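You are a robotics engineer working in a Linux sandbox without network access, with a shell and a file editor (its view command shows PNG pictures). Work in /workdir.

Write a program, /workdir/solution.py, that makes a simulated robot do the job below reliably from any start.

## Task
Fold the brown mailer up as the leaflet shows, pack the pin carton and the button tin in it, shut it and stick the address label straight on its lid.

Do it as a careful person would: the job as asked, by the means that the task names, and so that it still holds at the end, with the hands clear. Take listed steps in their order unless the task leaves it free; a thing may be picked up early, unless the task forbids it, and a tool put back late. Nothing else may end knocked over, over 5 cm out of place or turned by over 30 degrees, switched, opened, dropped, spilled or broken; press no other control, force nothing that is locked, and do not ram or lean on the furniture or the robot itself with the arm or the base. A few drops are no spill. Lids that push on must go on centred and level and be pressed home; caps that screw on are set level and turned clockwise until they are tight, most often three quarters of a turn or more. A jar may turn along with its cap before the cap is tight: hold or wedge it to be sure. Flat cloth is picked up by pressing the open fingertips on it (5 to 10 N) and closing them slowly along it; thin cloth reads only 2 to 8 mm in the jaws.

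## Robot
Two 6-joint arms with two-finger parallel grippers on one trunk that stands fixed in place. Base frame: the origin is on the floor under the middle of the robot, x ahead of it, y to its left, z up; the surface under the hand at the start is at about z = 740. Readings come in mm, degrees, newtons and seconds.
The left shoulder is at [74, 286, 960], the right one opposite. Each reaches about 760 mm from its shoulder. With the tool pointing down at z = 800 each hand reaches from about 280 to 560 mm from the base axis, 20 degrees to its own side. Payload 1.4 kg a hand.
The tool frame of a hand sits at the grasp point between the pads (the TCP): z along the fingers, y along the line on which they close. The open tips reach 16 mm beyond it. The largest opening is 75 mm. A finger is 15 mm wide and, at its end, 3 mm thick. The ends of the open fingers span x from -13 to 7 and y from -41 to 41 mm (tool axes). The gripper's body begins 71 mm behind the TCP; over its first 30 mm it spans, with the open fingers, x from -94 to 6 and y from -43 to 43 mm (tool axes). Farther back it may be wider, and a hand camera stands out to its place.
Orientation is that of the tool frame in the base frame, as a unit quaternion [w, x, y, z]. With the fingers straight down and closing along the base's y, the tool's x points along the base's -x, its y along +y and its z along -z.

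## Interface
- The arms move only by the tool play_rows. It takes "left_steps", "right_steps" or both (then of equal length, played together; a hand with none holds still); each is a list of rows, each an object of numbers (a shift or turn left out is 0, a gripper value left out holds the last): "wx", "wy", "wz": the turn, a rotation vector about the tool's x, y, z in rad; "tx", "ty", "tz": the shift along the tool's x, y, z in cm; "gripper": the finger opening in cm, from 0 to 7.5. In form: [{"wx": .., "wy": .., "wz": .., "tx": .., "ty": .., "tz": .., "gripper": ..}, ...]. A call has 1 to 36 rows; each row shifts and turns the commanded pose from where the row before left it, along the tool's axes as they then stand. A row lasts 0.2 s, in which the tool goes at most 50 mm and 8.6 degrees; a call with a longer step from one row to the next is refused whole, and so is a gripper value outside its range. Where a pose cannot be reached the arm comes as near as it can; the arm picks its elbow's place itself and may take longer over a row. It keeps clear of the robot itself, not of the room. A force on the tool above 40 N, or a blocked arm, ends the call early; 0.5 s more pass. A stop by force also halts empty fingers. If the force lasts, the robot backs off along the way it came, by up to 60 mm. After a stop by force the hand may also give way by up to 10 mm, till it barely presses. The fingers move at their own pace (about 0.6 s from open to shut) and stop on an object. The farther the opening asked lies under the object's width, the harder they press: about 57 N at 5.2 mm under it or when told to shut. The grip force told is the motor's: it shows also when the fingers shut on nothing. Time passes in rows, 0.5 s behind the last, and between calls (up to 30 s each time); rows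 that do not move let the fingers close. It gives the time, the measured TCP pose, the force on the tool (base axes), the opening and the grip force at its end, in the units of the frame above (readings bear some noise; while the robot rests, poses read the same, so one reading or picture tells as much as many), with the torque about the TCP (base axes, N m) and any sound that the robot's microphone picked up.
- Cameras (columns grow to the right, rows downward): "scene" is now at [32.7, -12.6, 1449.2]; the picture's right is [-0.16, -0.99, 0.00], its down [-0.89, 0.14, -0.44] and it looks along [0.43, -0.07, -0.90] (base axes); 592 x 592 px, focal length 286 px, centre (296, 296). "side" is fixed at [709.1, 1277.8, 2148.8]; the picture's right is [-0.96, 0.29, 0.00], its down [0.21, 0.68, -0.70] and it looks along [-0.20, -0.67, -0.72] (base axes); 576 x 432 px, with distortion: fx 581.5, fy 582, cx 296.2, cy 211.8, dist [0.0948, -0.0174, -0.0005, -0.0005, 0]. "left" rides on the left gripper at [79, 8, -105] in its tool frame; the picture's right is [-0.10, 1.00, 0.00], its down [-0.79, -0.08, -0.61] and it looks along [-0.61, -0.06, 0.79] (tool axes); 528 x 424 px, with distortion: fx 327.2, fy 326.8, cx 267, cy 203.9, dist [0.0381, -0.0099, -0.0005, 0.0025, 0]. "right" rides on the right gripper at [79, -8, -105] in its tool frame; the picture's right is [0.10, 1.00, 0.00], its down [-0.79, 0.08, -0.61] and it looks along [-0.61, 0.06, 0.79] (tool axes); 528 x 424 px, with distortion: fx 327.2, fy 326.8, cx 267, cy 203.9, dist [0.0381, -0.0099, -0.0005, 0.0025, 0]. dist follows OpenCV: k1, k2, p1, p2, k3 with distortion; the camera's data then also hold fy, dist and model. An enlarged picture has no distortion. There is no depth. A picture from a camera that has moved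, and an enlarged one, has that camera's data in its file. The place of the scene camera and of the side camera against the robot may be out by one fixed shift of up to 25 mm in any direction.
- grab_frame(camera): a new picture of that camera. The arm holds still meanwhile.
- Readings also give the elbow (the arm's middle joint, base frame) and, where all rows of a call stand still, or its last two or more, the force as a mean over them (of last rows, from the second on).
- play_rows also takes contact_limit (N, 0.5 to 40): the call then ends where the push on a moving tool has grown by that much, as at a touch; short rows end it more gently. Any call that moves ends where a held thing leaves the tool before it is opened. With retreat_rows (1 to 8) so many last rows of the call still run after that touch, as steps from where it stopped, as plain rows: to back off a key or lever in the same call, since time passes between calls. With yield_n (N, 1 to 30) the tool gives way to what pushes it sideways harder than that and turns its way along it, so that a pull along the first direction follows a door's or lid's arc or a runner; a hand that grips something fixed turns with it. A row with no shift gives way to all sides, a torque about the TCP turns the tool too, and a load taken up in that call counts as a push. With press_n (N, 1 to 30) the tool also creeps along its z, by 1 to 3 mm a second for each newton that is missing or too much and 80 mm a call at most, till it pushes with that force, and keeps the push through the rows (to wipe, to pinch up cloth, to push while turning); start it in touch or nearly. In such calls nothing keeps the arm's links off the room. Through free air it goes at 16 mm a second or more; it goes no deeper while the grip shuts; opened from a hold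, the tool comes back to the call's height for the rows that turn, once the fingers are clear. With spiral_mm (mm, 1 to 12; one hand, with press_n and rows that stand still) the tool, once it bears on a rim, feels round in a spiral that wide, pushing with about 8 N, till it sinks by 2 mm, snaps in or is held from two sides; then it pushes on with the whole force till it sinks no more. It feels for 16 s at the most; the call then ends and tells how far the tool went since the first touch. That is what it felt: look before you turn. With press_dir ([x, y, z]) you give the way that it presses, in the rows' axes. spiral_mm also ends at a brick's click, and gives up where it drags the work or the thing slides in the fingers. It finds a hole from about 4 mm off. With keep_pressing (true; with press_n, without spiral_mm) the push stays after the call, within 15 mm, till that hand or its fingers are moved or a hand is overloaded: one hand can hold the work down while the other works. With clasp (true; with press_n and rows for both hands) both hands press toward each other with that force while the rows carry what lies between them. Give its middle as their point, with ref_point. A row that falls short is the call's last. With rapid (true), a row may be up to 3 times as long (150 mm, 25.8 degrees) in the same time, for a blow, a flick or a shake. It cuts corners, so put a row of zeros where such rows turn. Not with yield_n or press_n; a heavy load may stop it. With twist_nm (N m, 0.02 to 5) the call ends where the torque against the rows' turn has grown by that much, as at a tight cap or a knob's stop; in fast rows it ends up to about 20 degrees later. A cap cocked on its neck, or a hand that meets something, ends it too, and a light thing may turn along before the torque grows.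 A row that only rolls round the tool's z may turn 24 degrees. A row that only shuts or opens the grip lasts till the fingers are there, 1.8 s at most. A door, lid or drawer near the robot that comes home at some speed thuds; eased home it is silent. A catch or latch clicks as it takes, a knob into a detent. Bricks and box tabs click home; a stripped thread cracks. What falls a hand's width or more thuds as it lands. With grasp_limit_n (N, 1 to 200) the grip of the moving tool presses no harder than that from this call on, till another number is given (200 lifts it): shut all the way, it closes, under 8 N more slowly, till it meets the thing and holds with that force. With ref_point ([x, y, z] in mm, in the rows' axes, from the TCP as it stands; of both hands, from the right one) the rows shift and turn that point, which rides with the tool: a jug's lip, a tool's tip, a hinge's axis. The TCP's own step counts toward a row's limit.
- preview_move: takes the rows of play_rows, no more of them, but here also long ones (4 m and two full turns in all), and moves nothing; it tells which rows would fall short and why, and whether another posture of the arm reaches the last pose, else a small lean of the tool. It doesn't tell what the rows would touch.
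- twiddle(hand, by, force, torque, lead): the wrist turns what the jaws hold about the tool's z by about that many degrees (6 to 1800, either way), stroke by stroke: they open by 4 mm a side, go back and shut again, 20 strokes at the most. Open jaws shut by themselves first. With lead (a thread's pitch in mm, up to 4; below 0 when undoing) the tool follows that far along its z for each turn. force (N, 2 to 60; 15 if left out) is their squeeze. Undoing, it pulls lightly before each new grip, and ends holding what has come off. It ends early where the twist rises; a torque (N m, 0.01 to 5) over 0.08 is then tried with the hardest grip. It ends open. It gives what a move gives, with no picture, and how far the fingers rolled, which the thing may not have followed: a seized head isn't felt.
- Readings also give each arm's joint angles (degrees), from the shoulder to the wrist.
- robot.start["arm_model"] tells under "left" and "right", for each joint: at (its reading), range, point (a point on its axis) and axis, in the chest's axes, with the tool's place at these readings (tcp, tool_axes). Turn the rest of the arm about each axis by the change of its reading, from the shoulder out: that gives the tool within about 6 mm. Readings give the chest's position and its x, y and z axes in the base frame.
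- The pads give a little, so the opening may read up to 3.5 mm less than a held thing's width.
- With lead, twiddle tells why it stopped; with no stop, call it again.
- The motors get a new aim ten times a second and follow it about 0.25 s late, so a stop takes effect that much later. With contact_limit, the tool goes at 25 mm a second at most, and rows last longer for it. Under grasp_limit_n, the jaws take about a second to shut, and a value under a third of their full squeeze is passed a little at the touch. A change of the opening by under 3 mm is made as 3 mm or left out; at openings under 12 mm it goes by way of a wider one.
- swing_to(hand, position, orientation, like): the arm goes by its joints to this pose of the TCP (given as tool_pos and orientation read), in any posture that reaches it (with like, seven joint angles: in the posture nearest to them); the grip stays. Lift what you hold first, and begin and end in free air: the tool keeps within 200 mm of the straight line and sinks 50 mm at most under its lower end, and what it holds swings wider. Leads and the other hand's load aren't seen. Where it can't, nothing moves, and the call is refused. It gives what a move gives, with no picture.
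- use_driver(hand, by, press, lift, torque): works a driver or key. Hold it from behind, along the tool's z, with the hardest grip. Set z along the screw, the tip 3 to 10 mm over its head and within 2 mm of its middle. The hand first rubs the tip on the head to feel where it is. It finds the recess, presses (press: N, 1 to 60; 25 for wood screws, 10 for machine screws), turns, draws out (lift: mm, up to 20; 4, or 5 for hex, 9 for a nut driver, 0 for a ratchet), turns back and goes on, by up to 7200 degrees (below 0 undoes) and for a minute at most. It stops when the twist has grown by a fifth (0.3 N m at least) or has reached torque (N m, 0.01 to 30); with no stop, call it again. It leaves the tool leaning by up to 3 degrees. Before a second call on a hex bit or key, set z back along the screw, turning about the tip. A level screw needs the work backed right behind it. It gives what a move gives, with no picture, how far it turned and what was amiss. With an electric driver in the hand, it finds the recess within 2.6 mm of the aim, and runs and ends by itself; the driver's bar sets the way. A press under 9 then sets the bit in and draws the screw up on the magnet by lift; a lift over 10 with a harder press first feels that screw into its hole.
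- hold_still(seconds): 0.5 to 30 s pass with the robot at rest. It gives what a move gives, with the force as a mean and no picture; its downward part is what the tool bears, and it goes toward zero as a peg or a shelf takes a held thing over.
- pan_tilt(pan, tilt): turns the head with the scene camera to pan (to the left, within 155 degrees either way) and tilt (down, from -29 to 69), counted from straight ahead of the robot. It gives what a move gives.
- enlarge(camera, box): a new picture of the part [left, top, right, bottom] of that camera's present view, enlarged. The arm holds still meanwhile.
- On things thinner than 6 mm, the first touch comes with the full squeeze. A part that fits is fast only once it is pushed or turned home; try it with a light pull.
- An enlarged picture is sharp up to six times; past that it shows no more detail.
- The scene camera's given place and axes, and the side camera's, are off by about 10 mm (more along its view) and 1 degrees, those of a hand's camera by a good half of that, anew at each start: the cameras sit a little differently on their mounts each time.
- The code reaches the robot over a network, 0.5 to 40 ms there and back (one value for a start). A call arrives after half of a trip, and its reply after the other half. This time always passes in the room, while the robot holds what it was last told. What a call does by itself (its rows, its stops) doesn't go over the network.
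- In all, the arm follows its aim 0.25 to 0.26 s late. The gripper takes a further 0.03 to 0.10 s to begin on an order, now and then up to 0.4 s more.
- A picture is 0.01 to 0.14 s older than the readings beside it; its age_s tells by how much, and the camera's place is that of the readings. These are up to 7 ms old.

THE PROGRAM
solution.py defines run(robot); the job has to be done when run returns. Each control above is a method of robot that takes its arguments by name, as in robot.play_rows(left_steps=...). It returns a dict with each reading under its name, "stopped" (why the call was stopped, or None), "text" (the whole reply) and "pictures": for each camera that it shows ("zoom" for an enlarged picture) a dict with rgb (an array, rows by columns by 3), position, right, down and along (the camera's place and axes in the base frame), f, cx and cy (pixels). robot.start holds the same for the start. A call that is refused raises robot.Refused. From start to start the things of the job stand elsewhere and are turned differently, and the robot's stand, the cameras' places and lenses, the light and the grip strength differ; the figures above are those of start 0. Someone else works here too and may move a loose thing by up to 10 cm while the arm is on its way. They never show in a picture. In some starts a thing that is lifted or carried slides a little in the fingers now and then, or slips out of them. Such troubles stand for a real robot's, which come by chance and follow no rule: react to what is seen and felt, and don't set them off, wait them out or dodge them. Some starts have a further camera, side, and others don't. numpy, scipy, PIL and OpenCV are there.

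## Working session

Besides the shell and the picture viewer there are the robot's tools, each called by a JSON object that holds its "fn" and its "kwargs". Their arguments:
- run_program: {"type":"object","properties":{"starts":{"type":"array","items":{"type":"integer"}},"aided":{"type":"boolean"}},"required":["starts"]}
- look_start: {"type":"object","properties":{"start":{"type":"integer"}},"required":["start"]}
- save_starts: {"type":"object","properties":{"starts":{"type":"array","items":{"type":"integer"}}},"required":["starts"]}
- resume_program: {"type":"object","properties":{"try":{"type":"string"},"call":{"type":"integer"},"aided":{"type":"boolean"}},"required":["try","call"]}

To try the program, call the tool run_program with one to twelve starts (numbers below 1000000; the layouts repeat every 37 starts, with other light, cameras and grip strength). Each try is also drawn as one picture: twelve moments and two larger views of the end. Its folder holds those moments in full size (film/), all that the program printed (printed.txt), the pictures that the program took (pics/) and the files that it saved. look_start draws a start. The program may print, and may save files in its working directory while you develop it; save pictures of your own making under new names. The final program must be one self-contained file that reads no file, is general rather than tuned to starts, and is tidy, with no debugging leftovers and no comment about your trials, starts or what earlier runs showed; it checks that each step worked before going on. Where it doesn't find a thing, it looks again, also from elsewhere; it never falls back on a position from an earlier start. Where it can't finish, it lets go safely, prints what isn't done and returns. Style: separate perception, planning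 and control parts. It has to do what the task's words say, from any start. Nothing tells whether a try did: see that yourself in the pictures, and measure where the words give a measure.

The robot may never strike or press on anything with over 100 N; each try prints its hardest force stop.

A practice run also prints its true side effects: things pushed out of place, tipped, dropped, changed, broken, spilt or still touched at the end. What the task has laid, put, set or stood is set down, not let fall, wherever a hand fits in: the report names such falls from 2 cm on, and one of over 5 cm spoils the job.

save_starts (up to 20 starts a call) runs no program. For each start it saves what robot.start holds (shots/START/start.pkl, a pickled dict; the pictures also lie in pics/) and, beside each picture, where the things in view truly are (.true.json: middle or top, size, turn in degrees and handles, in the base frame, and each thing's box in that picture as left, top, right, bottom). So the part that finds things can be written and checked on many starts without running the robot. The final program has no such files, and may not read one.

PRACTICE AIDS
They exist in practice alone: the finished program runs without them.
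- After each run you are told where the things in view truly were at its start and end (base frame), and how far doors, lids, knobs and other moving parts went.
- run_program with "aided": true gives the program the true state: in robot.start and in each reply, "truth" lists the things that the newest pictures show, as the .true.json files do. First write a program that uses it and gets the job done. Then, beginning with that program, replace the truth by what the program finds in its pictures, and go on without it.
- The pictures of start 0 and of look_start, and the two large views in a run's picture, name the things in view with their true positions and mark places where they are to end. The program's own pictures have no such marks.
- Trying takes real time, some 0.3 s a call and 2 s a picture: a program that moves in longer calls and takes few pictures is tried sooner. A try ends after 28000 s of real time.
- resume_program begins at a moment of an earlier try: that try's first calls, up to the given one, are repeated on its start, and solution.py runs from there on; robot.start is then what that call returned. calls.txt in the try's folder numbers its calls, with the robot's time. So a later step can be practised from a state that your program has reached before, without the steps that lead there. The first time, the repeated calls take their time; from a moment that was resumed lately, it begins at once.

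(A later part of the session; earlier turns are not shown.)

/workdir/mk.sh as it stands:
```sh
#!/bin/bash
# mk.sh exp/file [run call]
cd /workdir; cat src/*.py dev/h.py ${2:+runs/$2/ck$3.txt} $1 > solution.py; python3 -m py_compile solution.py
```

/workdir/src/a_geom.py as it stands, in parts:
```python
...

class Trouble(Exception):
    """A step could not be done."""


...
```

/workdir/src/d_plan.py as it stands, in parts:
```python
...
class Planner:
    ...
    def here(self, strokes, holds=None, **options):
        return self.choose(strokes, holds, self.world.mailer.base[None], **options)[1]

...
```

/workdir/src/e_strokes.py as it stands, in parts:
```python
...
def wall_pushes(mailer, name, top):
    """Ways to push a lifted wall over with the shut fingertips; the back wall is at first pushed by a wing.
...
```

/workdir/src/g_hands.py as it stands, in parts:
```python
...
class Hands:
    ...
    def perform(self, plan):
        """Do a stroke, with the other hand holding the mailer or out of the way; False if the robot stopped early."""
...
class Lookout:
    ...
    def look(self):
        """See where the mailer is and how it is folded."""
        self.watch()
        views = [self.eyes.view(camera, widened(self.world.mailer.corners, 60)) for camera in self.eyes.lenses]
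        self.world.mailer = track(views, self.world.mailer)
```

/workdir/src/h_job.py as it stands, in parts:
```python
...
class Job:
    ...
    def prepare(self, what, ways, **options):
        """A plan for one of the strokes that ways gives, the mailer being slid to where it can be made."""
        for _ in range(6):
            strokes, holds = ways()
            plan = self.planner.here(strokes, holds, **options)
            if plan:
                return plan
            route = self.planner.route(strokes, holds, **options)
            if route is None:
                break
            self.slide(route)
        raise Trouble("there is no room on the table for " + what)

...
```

{"fn": "run_program", "kwargs": {"starts": [0,3,4,6,18,29], "aided": true}}

```text
start 0: the program ran to its end; ended at 188 s after 103 calls; force stops 0; side effects: none; picture: runs/104_start0/film.png
truly, at the start (base frame, mm): brown mailer middle [450.0, -156.0, 741.0], turned 57.0 degrees; pin carton middle [350.0, 340.0, 748.0], turned 53.0 degrees; brown mailer inside top [446.0, -154.0, 743.0], turned 57.0 degrees; button tin middle [272.0, 108.0, 748.0], turned 127.0 degrees; address label middle [279.0, -444.0, 815.0], turned -59.0 degrees; brown mailer left back ear middle [320.0, -207.0, 741.0], turned to 0.0 degrees (shut 90.0, open 0.0); brown mailer left outer wall middle [383.0, -259.0, 741.0], turned to -0.0 degrees (shut 90.0, open 0.0); brown mailer tuck flap middle [246.0, -25.0, 741.0], turned to -0.0 degrees (shut 90.0, open 0.0); brown mailer left wall top middle [366.0, -286.0, 741.0], turned to 0.0 degrees (shut 90.0, open 0.0); brown mailer right lid wing middle [367.0, 20.0, 741.0], turned to 0.0 degrees (shut 90.0, open 0.0); brown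 mailer left lid wing middle [255.0, -153.0, 741.0], turned to 0.0 degrees (shut 90.0, open 0.0); brown mailer back wall middle [380.0, -111.0, 741.0], turned to -0.0 degrees (shut 90.0, open 0.0); brown mailer left inner wall middle [348.0, -313.0, 741.0], turned to 0.0 degrees (shut 90.0, open 0.0); brown mailer lid middle [312.0, -67.0, 741.0], turned to -0.0 degrees (shut 90.0, open 0.0); brown mailer left front ear middle [457.0, -296.0, 741.0], turned to -0.0 degrees (shut 90.0, open 0.0); brown mailer right back ear middle [443.0, -17.0, 741.0], turned to 0.0 degrees (shut 90.0, open 0.0)
truly, at the end (base frame, mm): brown mailer middle [450.0, -156.0, 741.0], turned 57.0 degrees; pin carton middle [350.0, 340.0, 748.0], turned 53.0 degrees; brown mailer inside top [446.0, -154.0, 743.0], turned 57.0 degrees; button tin middle [272.0, 108.0, 748.0], turned 127.0 degrees; address label middle [279.0, -444.0, 815.0], turned -59.0 degrees; brown mailer left front ear middle [457.0, -296.0, 741.0], turned to -0.0 degrees (shut 90.0, open 0.0); label feeder middle [314.0, -424.0, 777.0], turned -59.0 degrees; brown mailer left wall top middle [366.0, -286.0, 741.0], turned to 0.0 degrees (shut 90.0, open 0.0); brown mailer left outer wall middle [383.0, -259.0, 741.0], turned to -0.0 degrees (shut 90.0, open 0.0); brown mailer left inner wall middle [348.0, -313.0, 741.0], turned to 0.0 degrees (shut 90.0, open 0.0); brown mailer front wall middle [519.0, -201.0, 741.0], turned to 0.0 degrees (shut 90.0, open 0.0); brown mailer left back ear middle [320.0, -207.0, 741.0], turned to 0.0 degrees (shut 90.0, open 0.0); brown mailer right front ear middle [580.0, -105.0, 741.0], turned to -0.0 degrees (shut 90.0, open 0.0); brown mailer back wall middle [380.0, -111.0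, 741.0], turned to -0.0 degrees (shut 90.0, open 0.0); brown mailer right outer wall middle [516.0, -54.0, 741.0], turned to -0.0 degrees (shut 90.0, open 0.0); brown mailer left lid wing middle [255.0, -153.0, 741.0], turned to 0.0 degrees (shut 90.0, open 0.0)
truly, parts that move: brown mailer left back ear turns from 90 (shut) to 0 (open) degrees: 0 at the start, 0 to 0 on the way, 0 at the end; brown mailer left outer wall turns from 90 (shut) to 0 (open) degrees: -0 at the start, -0 to -0 on the way, -0 at the end; brown mailer tuck flap turns from 90 (shut) to 0 (open) degrees: -0 at the start, -0 to -0 on the way, -0 at the end; brown mailer left wall top turns from 90 (shut) to 0 (open) degrees: 0 at the start, 0 to 0 on the way, 0 at the end; brown mailer right lid wing turns from 90 (shut) to 0 (open) degrees: 0 at the start, 0 to 0 on the way, 0 at the end; brown mailer left lid wing turns from 90 (shut) to 0 (open) degrees: 0 at the start, 0 to 0 on the way, 0 at the end; brown mailer back wall turns from 90 (shut) to 0 (open) degrees: -0 at the start, -0 to -0 on the way, -0 at the end; brown mailer left inner wall turns from 90 (shut) to 0 (open) degrees: 0 at the start, 0 to 0 on the way, 0 at the end
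cal [ 448.8 -152.    57.7] [ 450. -156.   57.] 117
    address label err [ 0.8 -2.2] -0.7 at [ 281. -442.  815.]
    pin carton err [ 3.  -0.3] -0.0 at [343. 343. 748.]
{name} is not to be seen")
<run_path>.Trouble: the button tin is not to be seen

real 159 cpu 16

start 3: the program ran to its end; ended at 946 s after 380 calls; force stops 2, the hardest at 40 N; side effects: none; picture: runs/104_start3/film.png
truly, at the start (base frame, mm): brown mailer middle [434.0, 44.0, 741.0], turned -141.0 degrees; pin carton middle [678.0, 244.0, 748.0], turned 179.0 degrees; brown mailer inside top [437.0, 41.0, 743.0], turned -141.0 degrees; button tin middle [474.0, 254.0, 748.0], turned -91.0 degrees; address label middle [384.0, -452.0, 815.0], turned -70.0 degrees; brown mailer front wall middle [382.0, 109.0, 741.0], turned to 0.0 degrees (shut 90.0, open 0.0); brown mailer left front ear middle [472.0, 179.0, 741.0], turned to -0.0 degrees (shut 90.0, open 0.0); brown mailer right inner wall middle [289.0, -73.0, 741.0], turned to -0.0 degrees (shut 90.0, open 0.0); brown mailer right wall top middle [314.0, -53.0, 741.0], turned to -0.0 degrees (shut 90.0, open 0.0); brown mailer right outer wall middle [339.0, -32.0, 741.0], turned to -0.0 degrees (shut 90.0, open 0.0); brown mailer right front ear middle [295.0, 37.0, 741.0], turned to -0.0 degrees (shut 90.0, open 0.0); brown mailer right back ear middle [397.0, -90.0, 741.0], turned to 0.0 degrees (shut 90.0, open 0.0); brown mailer left outer wall middle [530.0, 121.0, 741.0], turned to -0.0 degrees (shut 90.0, open 0.0); brown mailer left wall top middle [555.0, 141.0, 741.0], turned to 0.0 degrees (shut 90.0, open 0.0); brown mailer left inner wall middle [580.0, 161.0, 741.0], turned to 0.0 degrees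 (shut 90.0, open 0.0); brown mailer right lid wing middle [457.0, -149.0, 741.0], turned to 0.0 degrees (shut 90.0, open 0.0)
truly, at the end (base frame, mm): brown mailer middle [473.0, -26.0, 742.0], turned -89.0 degrees; pin carton middle [678.0, 244.0, 748.0], turned 179.0 degrees; brown mailer inside top [477.0, -25.0, 743.0], turned -89.0 degrees; button tin middle [474.0, 254.0, 748.0], turned -91.0 degrees; address label middle [384.0, -452.0, 815.0], turned -70.0 degrees; brown mailer left lid wing middle [538.0, 79.0, 852.0], turned to 0.8 degrees (shut 90.0, open 0.0); brown mailer right lid wing middle [543.0, -127.0, 852.0], turned to 1.3 degrees (shut 90.0, open 0.0); brown mailer tuck flap middle [550.0, -24.0, 928.0], turned to -0.0 degrees (shut 90.0, open 0.0); brown mailer left front ear middle [403.0, 81.0, 770.0], turned to -38.0 degrees (shut 90.0, open 0.0); brown mailer right front ear middle [426.0, -140.0, 769.0], turned to 4.8 degrees (shut 90.0, open 0.0); brown mailer left inner wall middle [468.0, 161.0, 741.0], turned to 0.1 degrees (shut 90.0, open 0.0); brown mailer lid middle [541.0, -24.0, 851.0], turned to 0.6 degrees (shut 90.0, open 0.0); brown mailer left wall top middle [469.0, 129.0, 742.0], turned to -0.1 degrees (shut 90.0, open 0.0); brown mailer right inner wall middle [477.0, -212.0, 743.0], turned to 1.2 degrees (shut 90.0, open 0.0); brown mailer right back ear middle [510.0, -119.0, 772.0], turned to 80.0 degrees (shut 90.0, open 0.0); brown mailer left outer wall middle [470.0, 97.0, 742.0], turned to 0.0 degrees (shut 90.0, open 0.0)
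truly, parts that move: brown mailer front wall turns from 90 (shut) to 0 (open) degrees: 0 at the start, 0 to 162.1 on the way, 94.2 at the end; brown mailer left front ear turns from 90 (shut) to 0 (open) degrees: -0 at the start, -75.5 to 0.4 on the way, -38 at the end; brown mailer right inner wall turns from 90 (shut) to 0 (open) degrees: -0 at the start, -0.3 to 1.5 on the way, 1.2 at the end; brown mailer right wall top turns from 90 (shut) to 0 (open) degrees: -0 at the start, -0.2 to 1.8 on the way, 1.2 at the end; brown mailer right outer wall turns from 90 (shut) to 0 (open) degrees: -0 at the start, -4.4 to 1.3 on the way, -0 at the end; brown mailer right front ear turns from 90 (shut) to 0 (open) degrees: -0 at the start, -75.5 to 13.2 on the way, 4.8 at the end; brown mailer right back ear turns from 90 (shut) to 0 (open) degrees: 0 at the start, -75.9 to 136.6 on the way, 80 at the end; brown mailer left outer wall turns from 90 (shut) to 0 (open) degrees: -0 at the start, -0.5 to 1.1 on the way, 0 at the end
cal [ 435.9   47.9 -140.7] [ 434.   44. -141.] 120
    address label err [ 3.4 -2.2] -0.1 at [ 388. -448.  815.]
    pin carton err [-0. -3.] 0.7 at [679. 249. 748.]
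    button tin err [-1.  -2.5] 0.0 at [475. 258. 748.]
edge [   1.    0. -302.] leaf [800.5 -76.  846.3]
#93 t=169    
#106 t=204 [ 436.  -13. -125.]   
  do r z=[-0.3  0.  -0.9] at=[ 64. -83.  76.] n=12 
   ! 114 ['stopped in row 9 (right hand): the force on the tool passed its limit at 40 N (the readings are from after the stop); the commanded pose is now the measured one']
#122 t=245 [ 453.  -28. -124.] front=23  
  do r z=[ 0. -0. -1.] at=[102.  82.  74.] n=12 
#141 t=295 [ 458.  -29. -124.] back=15  
  do r z=[ 0. -0. -1.] at=[111.  81.  74.] n=12 
   ! 150 ['stopped in row 6 (right hand): the force on the tool passed its limit at 40 N (the readings are from after the stop); the commanded pose is now the measured one']
#158 t=340  back=30  
  do r z=[-0.8 -0.2 -0.5] at=[173. 175.  72.] n=19 hold [-195.   -3.   18.]
#174 t=391 [ 431.   -6. -132.] back=52  
  do r z=[-0.9 -0.2 -0.3] at=[180. 154.  94.] n=18 hold [-195.   -3.   18.]
#190 t=441  back=96 beR=-39 beL=-39  
#204 t=484 [467. -19. -97.] back=91  
  do r z=[ 0.   0.7 -0.7] at=[  40. -155.   50.] n=20 hold [-184.    0.   18.]
#221 t=531 [496. -24. -89.] front=54  
  do r z=[ 0.   0.8 -0.5] at=[  40. -152.   68.] n=17 hold [-184.    0.   18.]
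#238 t=578 [514. -26. -84.] front=60  
  do l z=[ 0.   0.8 -0.5] at=[ -40. -149.   72.] n=17 hold [184.  -1.  18.]
#255 t=626 [529. -23. -88.] front=64  
  do l z=[ 0.   0.8 -0.5] at=[ -40. -146.   74.] n=17 hold [184.  -1.  18.]
#271 t=673 [534. -22. -89.] front=94 feR=-38 feL=-38  
#285 t=712 [442. -27. -98.]   
#298 t=744 [433. -22. -99.]   
  do r z=[-0.8 -0.2 -0.6] at=[142. 107.  98.] n=13 hold [-184.   -1.   18.]
#315 t=789  back=81 beR=80  
  do r z=[-0.4 -0.1 -0.9] at=[123. -92. 117.] n=13 hold [-184.   -1.   18.]
#329 t=827 [445. -24. -96.]   
  do r z=[-0.6 -0.1 -0.8] at=[160. -69. 109.] n=13 hold [-180.    0.   18.]
#346 t=866 [453. -24. -94.] feR=5  
  do r z=[-0.6 -0.1 -0.8] at=[161. -67. 109.] n=13 hold [-180.    0.   18.]
#363 t=905 [464. -22. -91.]   
  do r z=[-0.6 -0.1 -0.8] at=[161. -67. 109.] n=13 hold [-183.   -3.   18.]
#380 t=946 [475. -22. -89.]   
uble(what + " did not work")
<run_path>.Trouble: turning an ear in did not work

real 973 cpu 48

start 4: the program ran to its end; ended at 982 s after 390 calls; force stops 0; side effects: none; picture: runs/104_start4/film.png
truly, at the start (base frame, mm): brown mailer middle [403.0, -144.0, 741.0], turned 21.0 degrees; pin carton middle [405.0, 366.0, 748.0], turned 141.0 degrees; brown mailer inside top [401.0, -141.0, 743.0], turned 21.0 degrees; button tin middle [256.0, 284.0, 748.0], turned 147.0 degrees; address label middle [305.0, -378.0, 815.0], turned -91.0 degrees; brown mailer left front ear middle [325.0, -261.0, 741.0], turned to -0.0 degrees (shut 90.0, open 0.0); brown mailer left outer wall middle [288.0, -188.0, 741.0], turned to -0.0 degrees (shut 90.0, open 0.0); brown mailer tuck flap middle [317.0, 82.0, 741.0], turned to -0.0 degrees (shut 90.0, open 0.0); brown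 mailer left wall top middle [258.0, -199.0, 741.0], turned to 0.0 degrees (shut 90.0, open 0.0); brown mailer front wall middle [432.0, -222.0, 741.0], turned to 0.0 degrees (shut 90.0, open 0.0); brown mailer left inner wall middle [228.0, -210.0, 741.0], turned to 0.0 degrees (shut 90.0, open 0.0); label feeder middle [346.0, -378.0, 777.0], turned -91.0 degrees; brown mailer left back ear middle [268.0, -108.0, 741.0], turned to 0.0 degrees (shut 90.0, open 0.0); brown mailer lid middle [345.0, 10.0, 741.0], turned to -0.0 degrees (shut 90.0, open 0.0); brown mailer back wall middle [373.0, -66.0, 741.0], turned to -0.0 degrees (shut 90.0, open 0.0); brown mailer right lid wing middle [441.0, 47.0, 741.0], turned to 0.0 degrees (shut 90.0, open 0.0)
truly, at the end (base frame, mm): brown mailer middle [518.0, 2.0, 742.0], turned -83.0 degrees; pin carton middle [405.0, 366.0, 748.0], turned 141.0 degrees; brown mailer inside top [522.0, 2.0, 743.0], turned -83.0 degrees; button tin middle [256.0, 284.0, 748.0], turned 147.0 degrees; address label middle [305.0, -378.0, 815.0], turned -91.0 degrees; brown mailer left lid wing middle [573.0, 113.0, 852.0], turned to 0.0 degrees (shut 90.0, open 0.0); brown mailer tuck flap middle [595.0, 11.0, 928.0], turned to -0.0 degrees (shut 90.0, open 0.0); brown mailer left front ear middle [438.0, 101.0, 770.0], turned to -39.7 degrees (shut 90.0, open 0.0); brown mailer right lid wing middle [598.0, -92.0, 852.0], turned to 1.2 degrees (shut 90.0, open 0.0); brown mailer right front ear middle [483.0, -117.0, 769.0], turned to 4.8 degrees (shut 90.0, open 0.0); brown mailer left inner wall middle [495.0, 187.0, 741.0], turned to 0.1 degrees (shut 90.0, open 0.0); label feeder middle [346.0, -378.0, 777.0], turned -91.0 degrees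; brown mailer lid middle [586.0, 10.0, 851.0], turned to 0.9 degrees (shut 90.0, open 0.0); brown mailer left wall top middle [499.0, 155.0, 742.0], turned to -0.1 degrees (shut 90.0, open 0.0); brown mailer left outer wall middle [503.0, 123.0, 742.0], turned to 0.0 degrees (shut 90.0, open 0.0); brown mailer right inner wall middle [542.0, -183.0, 743.0], turned to 1.3 degrees (shut 90.0, open 0.0)
truly, parts that move: brown mailer left front ear turns from 90 (shut) to 0 (open) degrees: -0 at the start, -76.1 to -0 on the way, -39.7 at the end; brown mailer left outer wall turns from 90 (shut) to 0 (open) degrees: -0 at the start, -0.2 to 1.4 on the way, 0 at the end; brown mailer tuck flap turns from 90 (shut) to 0 (open) degrees: -0 at the start, -0.1 to -0 on the way, -0 at the end; brown mailer left wall top turns from 90 (shut) to 0 (open) degrees: 0 at the start, -0.3 to 0.1 on the way, -0.1 at the end; brown mailer front wall turns from 90 (shut) to 0 (open) degrees: 0 at the start, 0 to 162.2 on the way, 95 at the end; brown mailer left inner wall turns from 90 (shut) to 0 (open) degrees: 0 at the start, 0 to 0.4 on the way, 0.1 at the end; brown mailer left back ear turns from 90 (shut) to 0 (open) degrees: 0 at the start, -72.4 to 5.8 on the way, -38.5 at the end; brown mailer lid turns from 90 (shut) to 0 (open) degrees: -0 at the start, -0.2 to 1.7 on the way, 0.9 at the end
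cal [ 395.2 -144.4   20.8] [ 403. -144.   21.] 116
    address label err [0.7 0. ] 1.2 at [ 297. -378.  815.]
    pin carton err [3.8 1.8] 0.0 at [399. 366. 748.]
    button tin err [2.5 2.4] 0.4 at [249. 284. 748.]
edge [   1.    0. -164.] leaf [ 692.5 -136.   846.3]
#81 t=144    
#96 t=193 [325. -44. -63.]   
#109 t=226 [346. -23. -77.]   
  do l z=[ 0.3  0.  -0.9] at=[-64. -83.  76.] n=12 
#127 t=276  front=18  
  do l z=[ 0.3  0.  -0.9] at=[-64. -82.  76.] n=12 
#144 t=324  front=37  
  do l z=[ 0. -0. -1.] at=[-102.   82.   74.] n=12 
#161 t=371  back=33  
#174 t=403 [368.  -3. -88.]   
#187 t=433 [370.  -0. -89.]   
  do r z=[-1.   0.  -0.3] at=[183. 157.  61.] n=19 hold [-184.    0.   18.]
#204 t=484 [341.   4. -98.] back=63  
  do r z=[-0.8 -0.2 -0.5] at=[173. 139. 124.] n=17 hold [-184.    0.   18.]
#221 t=537  back=96 beR=-38 beL=-39  
#235 t=578 [424.  -0. -91.]   
  do r z=[ 0.4  0.6 -0.7] at=[  15. -146.   64.] n=19 hold [-196.    0.   18.]
#250 t=623 [456.  -2. -82.] front=54  
  do l z=[ 0.4  0.7 -0.5] at=[  10. -145.   67.] n=17 hold [196.  -0.  18.]
#267 t=671 [472.   1. -86.] front=70  
  do l z=[ 0.   0.8 -0.5] at=[ -40. -141.   78.] n=16 hold [184.  -0.  18.]
#282 t=716 [475.   2. -87.] front=95 feR=-40 feL=-40  
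#295 t=751 [456.  -1. -98.]   
#308 t=783 [453.  -2. -99.]   
  do r z=[-0.8 -0.2 -0.6] at=[143. 106.  98.] n=13 hold [-184.   -1.   18.]
#325 t=827  back=81 beR=81  
  do r z=[-0.4 -0.1 -0.9] at=[122. -92. 118.] n=13 hold [-184.   -1.   18.]
#341 t=866 [467.  -5. -96.]   
  do r z=[-0.6 -0.1 -0.8] at=[159. -70. 109.] n=13 hold [-180.    0.   18.]
#358 t=906 [482.  -4. -91.] feR=5  
  do r z=[-0.6 -0.1 -0.8] at=[161. -66. 109.] n=13 hold [-180.    0.   18.]
#373 t=943 [495.  -2. -88.]   
  do r z=[-0.3  0.2 -0.9] at=[146. -88. 116.] n=13 hold [-180.    0.   18.]
#390 t=982 [511.   1. -83.]   
uble(what + " did not work")
<run_path>.Trouble: turning an ear in did not work

real 1033 cpu 54

start 6: the program ran to its end; ended at 828 s after 320 calls; force stops 0; side effects: none; picture: runs/104_start6/film.png
truly, at the start (base frame, mm): brown mailer middle [400.0, 158.0, 741.0], turned -146.0 degrees; pin carton middle [483.0, 404.0, 748.0], turned 177.0 degrees; brown mailer inside top [402.0, 155.0, 743.0], turned -146.0 degrees; button tin middle [242.0, 442.0, 748.0], turned -14.0 degrees; address label middle [463.0, -311.0, 815.0], turned -57.0 degrees; brown mailer right inner wall middle [244.0, 55.0, 741.0], turned to 0.0 degrees (shut 90.0, open 0.0); brown mailer right wall top middle [271.0, 72.0, 741.0], turned to 0.0 degrees (shut 90.0, open 0.0); brown mailer right back ear middle [350.0, 27.0, 741.0], turned to 0.0 degrees (shut 90.0, open 0.0); brown mailer right outer wall middle [298.0, 90.0, 741.0], turned to -0.0 degrees (shut 90.0, open 0.0); brown mailer right lid wing middle [405.0, -37.0, 741.0], turned to 0.0 degrees (shut 90.0, open 0.0); brown mailer right front ear middle [260.0, 163.0, 741.0], turned to -0.0 degrees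 (shut 90.0, open 0.0); brown mailer back wall middle [446.0, 89.0, 741.0], turned to -0.0 degrees (shut 90.0, open 0.0); brown mailer lid middle [491.0, 21.0, 741.0], turned to -0.0 degrees (shut 90.0, open 0.0); brown mailer front wall middle [354.0, 227.0, 741.0], turned to 0.0 degrees (shut 90.0, open 0.0); brown mailer left front ear middle [449.0, 289.0, 741.0], turned to -0.0 degrees (shut 90.0, open 0.0); brown mailer tuck flap middle [534.0, -44.0, 741.0], turned to -0.0 degrees (shut 90.0, open 0.0)
truly, at the end (base frame, mm): brown mailer middle [555.0, 29.0, 742.0], turned -63.0 degrees; pin carton middle [483.0, 404.0, 748.0], turned 177.0 degrees; brown mailer inside top [559.0, 30.0, 743.0], turned -63.0 degrees; button tin middle [242.0, 442.0, 748.0], turned -14.0 degrees; address label middle [463.0, -311.0, 815.0], turned -57.0 degrees; brown mailer left lid wing middle [551.0, 142.0, 852.0], turned to 1.4 degrees (shut 90.0, open 0.0); brown mailer tuck flap middle [593.0, 48.0, 929.0], turned to 0.1 degrees (shut 90.0, open 0.0); brown mailer lid middle [598.0, 50.0, 852.0], turned to 0.2 degrees (shut 90.0, open 0.0); brown mailer left front ear middle [440.0, 98.0, 763.0], turned to -0.1 degrees (shut 90.0, open 0.0); brown mailer left back ear middle [567.0, 156.0, 770.0], turned to -39.4 degrees (shut 90.0, open 0.0); brown mailer left inner wall middle [472.0, 195.0, 741.0], turned to 0.2 degrees (shut 90.0, open 0.0); brown mailer left wall top middle [486.0, 167.0, 742.0], turned to -0.2 degrees (shut 90.0, open 0.0); brown mailer left outer wall middle [500.0, 138.0, 742.0], turned to 0.0 degrees (shut 90.0, open 0.0); brown mailer right lid wing middle [644.0, -42.0, 852.0], turned to 0.5 degrees (shut 90.0, open 0.0); label feeder middle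 [497.0, -289.0, 777.0], turned -57.0 degrees; brown mailer right front ear middle [542.0, -105.0, 763.0], turned to 0.3 degrees (shut 90.0, open 0.0)
truly, parts that move: brown mailer right inner wall turns from 90 (shut) to 0 (open) degrees: 0 at the start, 0 to 0.2 on the way, 0.1 at the end; brown mailer right wall top turns from 90 (shut) to 0 (open) degrees: 0 at the start, -0.1 to 0.1 on the way, 0.1 at the end; brown mailer right back ear turns from 90 (shut) to 0 (open) degrees: 0 at the start, -74.4 to 10.7 on the way, -40 at the end; brown mailer right outer wall turns from 90 (shut) to 0 (open) degrees: -0 at the start, -0.1 to 0.8 on the way, 0.2 at the end; brown mailer right lid wing turns from 90 (shut) to 0 (open) degrees: 0 at the start, 0 to 4.2 on the way, 0.5 at the end; brown mailer right front ear turns from 90 (shut) to 0 (open) degrees: -0 at the start, -0 to 0.3 on the way, 0.3 at the end; brown mailer back wall turns from 90 (shut) to 0 (open) degrees: -0 at the start, -1.1 to 161.2 on the way, 93.3 at the end; brown mailer lid turns from 90 (shut) to 0 (open) degrees: -0 at the start, -2.1 to 1 on the way, 0.2 at the end
cal [ 394.5  159.7 -146.1] [ 400.  158. -146.] 116
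    address label err [2.5 2.4] 0.5 at [ 456. -309.  815.]
    pin carton err [ 1.4 -1.3] 0.9 at [478. 405. 748.]
    button tin err [-3.5 -0.5] 0.1 at [237. 444. 748.]
edge [   1.    -0.1 -119. ] leaf [636.5 324.  846.3]
#83 t=145    
#97 t=185 [ 368.   50. -112.]   
#110 t=216 [ 350.   27. -101.]   
  do r z=[-0.3  0.  -0.9] at=[ 64. -83.  76.] n=12 
#129 t=267 [ 353.   28. -101.] front=22  
  do r z=[ 0. -0. -1.] at=[102.  82.  74.] n=12 
#145 t=315 [ 360.   27. -101.]   
  do r z=[ 0. -0. -1.] at=[102.  82.  74.] n=12 
#162 t=363  back=12  
  do l z=[ 0. -0. -1.] at=[-109.   81.   74.] n=12 
   ! 172 ['stopped in row 2 (left hand): the held thing left the tool; the commanded pose is now the measured one']
#181 t=416  back=32  
#194 t=449 [369.  23. -84.]   
#207 t=480 [372.  21. -82.]   
  do l z=[ 1.   0.  -0.3] at=[-183.  157.   61.] n=19 hold [195.  -3.  18.]
#222 t=529 [352.  19. -77.] back=65  
  do l z=[ 0.8 -0.2 -0.5] at=[-173.  137.  125.] n=17 hold [195.  -3.  18.]
#239 t=584  back=96 beR=-40 beL=-39  
#253 t=631 [438.  18. -94.] back=91  
  do r z=[ 0.4  0.6 -0.7] at=[  15. -149.   49.] n=20 hold [-195.   -3.   18.]
#270 t=680 [499.  18. -77.] front=29  
  do r z=[ 0.   0.8 -0.5] at=[  40. -163.   46.] n=19 hold [-184.    0.   18.]
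#286 t=729 [535.  25. -67.] front=40  
  do r z=[-0.2  0.8 -0.5] at=[ -24. -158.   56.] n=18 hold [-196.    1.   18.]
#303 t=779 [549.  30. -63.] front=63  
  do r z=[ 0.   0.7 -0.7] at=[ -40. -139.   85.] n=17 hold [-196.    1.   18.]
#320 t=828  front=50  
what + " did not work")
<run_path>.Trouble: folding the front wall did not work

real 876 cpu 51

start 18: the program ran to its end; ended at 372 s after 200 calls; force stops 2, the hardest at 42 N; side effects: none; picture: runs/104_start18/film.png
truly, at the start (base frame, mm): brown mailer middle [303.0, 5.0, 741.0], turned 34.0 degrees; pin carton middle [417.0, 452.0, 748.0], turned 88.0 degrees; brown mailer inside top [301.0, 9.0, 743.0], turned 34.0 degrees; button tin middle [336.0, 335.0, 748.0], turned 142.0 degrees; address label middle [376.0, -358.0, 815.0], turned -126.0 degrees; brown mailer front wall middle [349.0, -63.0, 741.0], turned to 0.0 degrees (shut 90.0, open 0.0); brown mailer right lid wing middle [298.0, 200.0, 741.0], turned to 0.0 degrees (shut 90.0, open 0.0); brown mailer left front ear middle [254.0, -126.0, 741.0], turned to -0.0 degrees (shut 90.0, open 0.0); brown mailer right back ear middle [353.0, 136.0, 741.0], turned to 0.0 degrees (shut 90.0, open 0.0); brown mailer left outer wall middle [201.0, -63.0, 741.0], turned to -0.0 degrees (shut 90.0, open 0.0); brown mailer lid middle [212.0, 142.0, 741.0], turned to -0.0 degrees (shut 90.0, open 0.0); brown mailer right front ear middle [443.0, 1.0, 741.0], turned to -0.0 degrees (shut 90.0, open 0.0); brown mailer left wall top middle [175.0, -81.0, 741.0], turned to -0.0 degrees (shut 90.0, open 0.0); brown mailer tuck flap middle [169.0, 207.0, 741.0], turned to -0.0 degrees (shut 90.0, open 0.0); brown mailer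 back wall middle [257.0, 75.0, 741.0], turned to -0.0 degrees (shut 90.0, open 0.0); brown mailer right outer wall middle [405.0, 73.0, 741.0], turned to -0.0 degrees (shut 90.0, open 0.0)
truly, at the end (base frame, mm): brown mailer middle [334.0, -35.0, 742.0], turned -94.0 degrees; pin carton middle [417.0, 452.0, 748.0], turned 88.0 degrees; brown mailer inside top [338.0, -35.0, 743.0], turned -94.0 degrees; button tin middle [336.0, 335.0, 748.0], turned 142.0 degrees; address label middle [376.0, -358.0, 815.0], turned -126.0 degrees; brown mailer right inner wall middle [320.0, -221.0, 742.0], turned to 0.1 degrees (shut 90.0, open 0.0); brown mailer right wall top middle [322.0, -190.0, 742.0], turned to -0.2 degrees (shut 90.0, open 0.0); brown mailer right outer wall middle [325.0, -157.0, 742.0], turned to 0.0 degrees (shut 90.0, open 0.0); brown mailer left inner wall middle [349.0, 151.0, 742.0], turned to 0.0 degrees (shut 90.0, open 0.0); brown mailer left wall top middle [346.0, 119.0, 742.0], turned to 0.0 degrees (shut 90.0, open 0.0); brown mailer left outer wall middle [344.0, 87.0, 742.0], turned to 0.1 degrees (shut 90.0, open 0.0); brown mailer left front ear middle [262.0, 84.0, 742.0], turned to 0.1 degrees (shut 90.0, open 0.0); brown mailer right front ear middle [244.0, -142.0, 742.0], turned to 0.1 degrees (shut 90.0, open 0.0); brown mailer right back ear middle [407.0, -155.0, 742.0], turned to 0.1 degrees (shut 90.0, open 0.0); brown mailer left back ear middle [424.0, 72.0, 742.0], turned to 0.2 degrees (shut 90.0, open 0.0); label feeder middle [409.0, -381.0, 777.0], turned -126.0 degrees
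truly, parts that move: brown mailer front wall turns from 90 (shut) to 0 (open) degrees: 0 at the start, -0.2 to 12.5 on the way, 0.1 at the end; brown mailer right lid wing turns from 90 (shut) to 0 (open) degrees: 0 at the start, 0 to 0.1 on the way, 0.1 at the end; brown mailer left front ear turns from 90 (shut) to 0 (open) degrees: -0 at the start, -0 to 0.1 on the way, 0.1 at the end; brown mailer right back ear turns from 90 (shut) to 0 (open) degrees: 0 at the start, 0 to 0.1 on the way, 0.1 at the end; brown mailer left outer wall turns from 90 (shut) to 0 (open) degrees: -0 at the start, -0 to 0.1 on the way, 0.1 at the end; brown mailer lid turns from 90 (shut) to 0 (open) degrees: -0 at the start, -0 to 0.1 on the way, -0 at the end; brown mailer right front ear turns from 90 (shut) to 0 (open) degrees: -0 at the start, -0 to 0.1 on the way, 0.1 at the end; brown mailer left wall top turns from 90 (shut) to 0 (open) degrees: -0 at the start, -0 to -0 on the way, 0 at the end
cal [305.9   8.1  33.7] [303.   5.  34.] 115
    address label err [-0.2  1.5] 0.4 at [ 377. -355.  815.]
    pin carton err [1.8 3.5] 0.4 at [422. 455. 748.]
    button tin err [4.  0.7] 0.4 at [340. 338. 748.]
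edge [   1.   -0. -146.] leaf [640.5 268.  846.3]
#82 t=141    
#97 t=187 [341. -51. -62.]   
#111 t=224 [335. -26. -96.]   
  do r z=[-0.3  0.  -0.9] at=[ 64. -83.  76.] n=12 
   ! 116 ["right hand out of reach, approached as far as the arm can: row 8 (row 8: the arm would meet the robot's body; short by 4.0 mm and 1.0 degrees)"]
   ! 118 ['stopped in row 2 (right hand): the arm was blocked (hand on something outside); the commanded pose is now the measured one']
#126 t=245    
  do r z=[-0.3  0.  -0.9] at=[ 64. -83.  76.] n=12 
   ! 130 ["right hand out of reach, approached as far as the arm can: row 8 (row 8: the arm would meet the robot's body; short by 4.0 mm and 1.0 degrees)"]
#138 t=263    
  do r z=[-0.3  0.  -0.9] at=[ 64. -83.  76.] n=12 
   ! 146 ['stopped in row 8 (right hand): the force on the tool passed its limit at 42 N (the readings are from after the stop); the commanded pose is now the measured one']
#154 t=296    
  do r z=[-0.3  0.  -0.9] at=[ 64. -83.  76.] n=12 
   ! 161 ["right hand out of reach, approached as far as the arm can: row 8 (row 8: the arm would meet the robot's body; short by 4.0 mm and 1.0 degrees)"]
   ! 163 ['stopped in row 1 (right hand): the arm was blocked (hand on something outside); the commanded pose is now the measured one']
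#171 t=319    
  do r z=[-0.3  0.  -0.9] at=[ 64. -83.  76.] n=12 
   ! 177 ['stopped in row 8 (right hand): the force on the tool passed its limit at 41 N (the readings are from after the stop); the commanded pose is now the measured one']
#185 t=351    
  do r z=[-0.3  0.  -0.9] at=[ 64. -83.  76.] n=12 
   ! 192 ["right hand out of reach, approached as far as the arm can: row 8 (row 8: the arm would meet the robot's body; short by 4.0 mm and 1.0 degrees)"]
#200 t=372    
what + " did not work")
<run_path>.Trouble: lifting the front wall did not work

real 367 cpu 20

start 29: the program ran to its end; ended at 942 s after 362 calls; force stops 1, the hardest at 54 N; side effects: none; picture: runs/104_start29/film.png
truly, at the start (base frame, mm): brown mailer middle [491.0, 113.0, 741.0], turned -9.0 degrees; pin carton middle [379.0, 414.0, 748.0], turned 117.0 degrees; brown mailer inside top [492.0, 117.0, 743.0], turned -9.0 degrees; button tin middle [517.0, 455.0, 748.0], turned -38.0 degrees; address label middle [316.0, -139.0, 815.0], turned -105.0 degrees; brown mailer left front ear middle [367.0, 50.0, 741.0], turned to -0.0 degrees (shut 90.0, open 0.0); brown mailer left inner wall middle [307.0, 141.0, 741.0], turned to 0.0 degrees (shut 90.0, open 0.0); brown mailer left wall top middle [338.0, 137.0, 741.0], turned to 0.0 degrees (shut 90.0, open 0.0); label feeder middle [355.0, -150.0, 777.0], turned -105.0 degrees; brown mailer left outer wall middle [370.0, 132.0, 741.0], turned to -0.0 degrees (shut 90.0, open 0.0); brown mailer front wall middle [479.0, 32.0, 741.0], turned to 0.0 degrees (shut 90.0, open 0.0); brown mailer left back ear middle [391.0, 211.0, 741.0], turned to 0.0 degrees (shut 90.0, open 0.0); brown mailer left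 lid wing middle [414.0, 292.0, 741.0], turned to 0.0 degrees (shut 90.0, open 0.0); brown mailer back wall middle [504.0, 196.0, 741.0], turned to -0.0 degrees (shut 90.0, open 0.0); brown mailer lid middle [516.0, 276.0, 741.0], turned to -0.0 degrees (shut 90.0, open 0.0); brown mailer tuck flap middle [528.0, 353.0, 741.0], turned to -0.0 degrees (shut 90.0, open 0.0)
truly, at the end (base frame, mm): brown mailer middle [509.0, 146.0, 741.0], turned -118.0 degrees; pin carton middle [379.0, 414.0, 748.0], turned 117.0 degrees; brown mailer inside top [512.0, 144.0, 743.0], turned -118.0 degrees; button tin middle [517.0, 455.0, 748.0], turned -38.0 degrees; address label middle [316.0, -139.0, 815.0], turned -105.0 degrees; brown mailer right lid wing middle [514.0, 27.0, 852.0], turned to 0.8 degrees (shut 90.0, open 0.0); brown mailer tuck flap middle [566.0, 116.0, 929.0], turned to 0.0 degrees (shut 90.0, open 0.0); brown mailer left front ear middle [506.0, 275.0, 769.0], turned to -18.6 degrees (shut 90.0, open 0.0); brown mailer left lid wing middle [610.0, 210.0, 852.0], turned to 1.3 degrees (shut 90.0, open 0.0); brown mailer front wall middle [461.0, 172.0, 770.0], turned to 89.3 degrees (shut 90.0, open 0.0); brown mailer lid middle [562.0, 118.0, 852.0], turned to -0.0 degrees (shut 90.0, open 0.0); label feeder middle [355.0, -150.0, 777.0], turned -105.0 degrees; brown mailer right front ear middle [409.0, 70.0, 769.0], turned to 2.7 degrees (shut 90.0, open 0.0); brown mailer right inner wall middle [422.0, -19.0, 743.0], turned to 1.2 degrees (shut 90.0, open 0.0); brown mailer right back ear middle [493.0, 47.0, 770.0], turned to 77.0 degrees (shut 90.0, open 0.0); brown mailer right wall top middle [437.0, 9.0, 742.0], turned to 1.3 degrees (shut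 90.0, open 0.0)
truly, parts that move: brown mailer left front ear turns from 90 (shut) to 0 (open) degrees: -0 at the start, -41.5 to 0.1 on the way, -18.6 at the end; brown mailer left inner wall turns from 90 (shut) to 0 (open) degrees: 0 at the start, -0.2 to 0.2 on the way, 0.2 at the end; brown mailer left wall top turns from 90 (shut) to 0 (open) degrees: 0 at the start, -0.2 to 0.4 on the way, -0.1 at the end; brown mailer left outer wall turns from 90 (shut) to 0 (open) degrees: -0 at the start, -0 to 1 on the way, 0 at the end; brown mailer front wall turns from 90 (shut) to 0 (open) degrees: 0 at the start, 0 to 152.3 on the way, 89.3 at the end; brown mailer left back ear turns from 90 (shut) to 0 (open) degrees: 0 at the start, -78.8 to 3.9 on the way, -43 at the end; brown mailer left lid wing turns from 90 (shut) to 0 (open) degrees: 0 at the start, 0 to 1.5 on the way, 1.3 at the end; brown mailer back wall turns from 90 (shut) to 0 (open) degrees: -0 at the start, -0 to 162.9 on the way, 86.7 at the end
cal [496.4 116.8  -8.3] [491. 113.  -9.] 119
    address label err [ 0.8 -1.3] -0.1 at [ 325. -137.  815.]
    pin carton err [-0.3 -3.5] -0.2 at [380. 416. 748.]
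    button tin err [0.7 1.1] -0.4 at [518. 459. 748.]
edge [   1.    0. -257.] leaf [744.5 276.  846.3]
#81 t=148    
#95 t=188 [441.  97. -52.]   
  do l z=[ 0.3  0.  -0.9] at=[-64. -83.  76.] n=12 
   ! 106 ['stopped in row 10 (left hand): the held thing left the tool; the commanded pose is now the measured one']
#116 t=247  front=27  
  do l z=[ 0. -0. -1.] at=[-102.   82.   74.] n=12 
#133 t=294  back=33  
  do l z=[ 0.8 -0.2 -0.5] at=[-173.  173.   76.] n=19 hold [195.  -3.  18.]
   ! 141 ['stopped in row 36 (left hand): the force on the tool passed its limit at 54 N (the readings are from after the stop); the commanded pose is now the measured one']
#150 t=338 [406.  72. -38.] back=79 beR=-9 beL=-9  
#164 t=384 [465.  81. -74.] back=74  
  do l z=[ 0.8  0.  -0.5] at=[-175.  108.  135.] n=16 hold [184.  -1.  18.]
#180 t=431  back=98 beR=-43 beL=-43  
  do l z=[ 0.2  0.7 -0.7] at=[ -53. -153.   55.] n=19 hold [184.  -1.  18.]
#195 t=477 [510.  86. -87.] front=37  
  do l z=[ 0.   0.8 -0.5] at=[  40. -160.   54.] n=19 hold [196.  -0.  18.]
#211 t=525 [520.  87. -90.] front=89 feR=-19 feL=-19  
#224 t=564 [514. 131. -97.]   
#239 t=612 [ 578.  -41. -119.] back=90  
#253 t=657 [ 541.  125. -116.] back=87  
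#267 t=697 [ 461.  170. -136.]   
#280 t=730 [ 453.  177. -138.]   
  do r z=[-0.5 -0.4 -0.8] at=[124. 120.  88.] n=13 hold [-121.   -4.   18.]
#297 t=774  beR=77  
  do r z=[-0.4 -0.1 -0.9] at=[137. -87.  97.] n=13 hold [-121.   -4.   18.]
#314 t=816 [ 467.  169. -132.] feR=3  
  do r z=[-0.4 -0.1 -0.9] at=[149. -73.  98.] n=13 hold [-192.    0.   18.]
#330 t=858 [ 483.  161. -127.]   
  do r z=[-0.4 -0.1 -0.9] at=[149. -73.  98.] n=13 hold [-192.    0.   18.]
#347 t=902 [ 500.  153. -122.]   
  do r z=[-0.4 -0.1 -0.9] at=[149. -73.  98.] n=13 hold [-121.   -4.   18.]
#362 t=942 [ 514.  150. -117.]   
uble(what + " did not work")
<run_path>.Trouble: turning an ear in did not work

real 1012 cpu 47
```

```bash
cd /workdir && cat > exp/w1.py <<'E'
def main(j,spy):
    global VERBOSE,PICS
    VERBOSE=True; PICS=('side',)
    j.hands.perform(j.planner.here(*wall_pushes(j.mailer,'front',153))); j.lookout.look()
E
./mk.sh exp/w1.py 104_start4 235; grep FAIL /tmp/off.txt | sort -n | sed 's/Trouble(//; s/there is no room on the table for/NOROOM/' | awk '{printf "%s ",$1; for(i=NF-11;i<=NF-4;i++) printf "%s ",$i; print ""}'
```

```text
1 Wi:rrll T: FAIL 'the mailer cannot be slid') 
2 FAIL 'no free way for the right arm') 
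8 T:lllr L: FAIL 'NOROOM sticking the label on') 
9 Wi:rrll T: FAIL 'the mailer cannot be slid') 
10 T:llrl L: FAIL 'the mailer cannot be slid') 
12 Wi:rrll T: FAIL 'the mailer cannot be slid') 
13 FAIL 'no free way for the left arm') 
17 Wi:rrll T: FAIL 'the mailer cannot be slid') 
20 FAIL 'no free way for the right arm') 
21 FAIL 'no free way for the right arm') 
25 Wi:rrll T: FAIL 'the mailer cannot be slid') 
26 FAIL 'no free way for the left arm') 
27 Wi:rrll T: FAIL 'the mailer cannot be slid') 
33 FAIL 'no free way for the right arm') 
36 FAIL 'no free way for the right arm') 
```

{"fn": "resume_program", "kwargs": {"try": "104_start4", "call": 235, "aided": true}}

```text
start 4: the program crashed; ended at 578 s after 0 calls; force stops 0; side effects: none; picture: runs/105_start4/film.png
truly, at the start (base frame, mm): brown mailer middle [403.0, -144.0, 741.0], turned 21.0 degrees; pin carton middle [405.0, 366.0, 748.0], turned 141.0 degrees; brown mailer inside top [401.0, -141.0, 743.0], turned 21.0 degrees; button tin middle [256.0, 284.0, 748.0], turned 147.0 degrees; address label middle [305.0, -378.0, 815.0], turned -91.0 degrees; brown mailer left front ear middle [325.0, -261.0, 741.0], turned to -0.0 degrees (shut 90.0, open 0.0); brown mailer left outer wall middle [288.0, -188.0, 741.0], turned to -0.0 degrees (shut 90.0, open 0.0); brown mailer tuck flap middle [317.0, 82.0, 741.0], turned to -0.0 degrees (shut 90.0, open 0.0); brown mailer left wall top middle [258.0, -199.0, 741.0], turned to 0.0 degrees (shut 90.0, open 0.0); brown mailer front wall middle [432.0, -222.0, 741.0], turned to 0.0 degrees (shut 90.0, open 0.0); brown mailer left inner wall middle [228.0, -210.0, 741.0], turned to 0.0 degrees (shut 90.0, open 0.0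); label feeder middle [346.0, -378.0, 777.0], turned -91.0 degrees; brown mailer left back ear middle [268.0, -108.0, 741.0], turned to 0.0 degrees (shut 90.0, open 0.0); brown mailer lid middle [345.0, 10.0, 741.0], turned to -0.0 degrees (shut 90.0, open 0.0); brown mailer back wall middle [373.0, -66.0, 741.0], turned to -0.0 degrees (shut 90.0, open 0.0); brown mailer right lid wing middle [441.0, 47.0, 741.0], turned to 0.0 degrees (shut 90.0, open 0.0)
truly, at the end (base frame, mm): brown mailer middle [431.0, 0.0, 742.0], turned -91.0 degrees; pin carton middle [405.0, 366.0, 748.0], turned 141.0 degrees; brown mailer inside top [435.0, 0.0, 743.0], turned -91.0 degrees; button tin middle [256.0, 284.0, 748.0], turned 147.0 degrees; address label middle [305.0, -378.0, 815.0], turned -91.0 degrees; brown mailer tuck flap middle [471.0, -1.0, 929.0], turned to -0.0 degrees (shut 90.0, open 0.0); brown mailer right lid wing middle [475.0, -104.0, 852.0], turned to 1.4 degrees (shut 90.0, open 0.0); brown mailer left lid wing middle [479.0, 103.0, 852.0], turned to 0.0 degrees (shut 90.0, open 0.0); brown mailer lid middle [477.0, -1.0, 852.0], turned to 1.0 degrees (shut 90.0, open 0.0); brown mailer left front ear middle [357.0, 115.0, 758.0], turned to 0.0 degrees (shut 90.0, open 0.0); brown mailer right front ear middle [353.0, -112.0, 758.0], turned to -0.0 degrees (shut 90.0, open 0.0); brown mailer left inner wall middle [434.0, 187.0, 742.0], turned to 0.1 degrees (shut 90.0, open 0.0); brown mailer left wall top middle [433.0, 155.0, 742.0], turned to -0.1 degrees (shut 90.0, open 0.0); brown mailer right inner wall middle [428.0, -187.0, 742.0], turned to -0.1 degrees (shut 90.0, open 0.0); brown mailer right wall top middle [429.0, -155.0, 742.0], turned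 to 0.2 degrees (shut 90.0, open 0.0); brown mailer left outer wall middle [433.0, 123.0, 742.0], turned to 0.0 degrees (shut 90.0, open 0.0)
truly, parts that move: brown mailer left front ear turns from 90 (shut) to 0 (open) degrees: -0 at the start, -0 to -0 on the way, 0 at the end; brown mailer left outer wall turns from 90 (shut) to 0 (open) degrees: -0 at the start, -0.2 to 0.3 on the way, 0 at the end; brown mailer tuck flap turns from 90 (shut) to 0 (open) degrees: -0 at the start, -0.1 to -0 on the way, -0 at the end; brown mailer left wall top turns from 90 (shut) to 0 (open) degrees: 0 at the start, -0.3 to 0.1 on the way, -0.1 at the end; brown mailer front wall turns from 90 (shut) to 0 (open) degrees: 0 at the start, 0 to 71.2 on the way, 36.9 at the end; brown mailer left inner wall turns from 90 (shut) to 0 (open) degrees: 0 at the start, 0 to 0.4 on the way, 0.1 at the end; brown mailer left back ear turns from 90 (shut) to 0 (open) degrees: 0 at the start, -72.4 to 5.8 on the way, -39.2 at the end; brown mailer lid turns from 90 (shut) to 0 (open) degrees: -0 at the start, -0.2 to 1.7 on the way, 1 at the end
Traceback (most recent call last):
  File "solution.py", line 2324, in run
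    spy=Spy(robot); SPY.append(spy); job=Job(spy); hook(job); JOBS.append(job); t0=time.time(); stepwise(job.motion,spy)
                                         ~~~^^^^^
  File "solution.py", line 2062, in __init__
    self.motion, self.world = Motion(robot), World()
                              ~~~~~~^^^^^^^
  File "solution.py", line 1698, in __init__
    self.arms = [Arm(robot.start, hand) for hand in HANDS]
                 ~~~^^^^^^^^^^^^^^^^^^^
  File "solution.py", line 269, in __init__
    self.mount = inverse(tool_frame(start, hand)) @ camera_frame(start["pictures"][hand])
                                                                 ~~~~~~~~~~~~~~~~~^^^^^^
KeyError: 'left'
```

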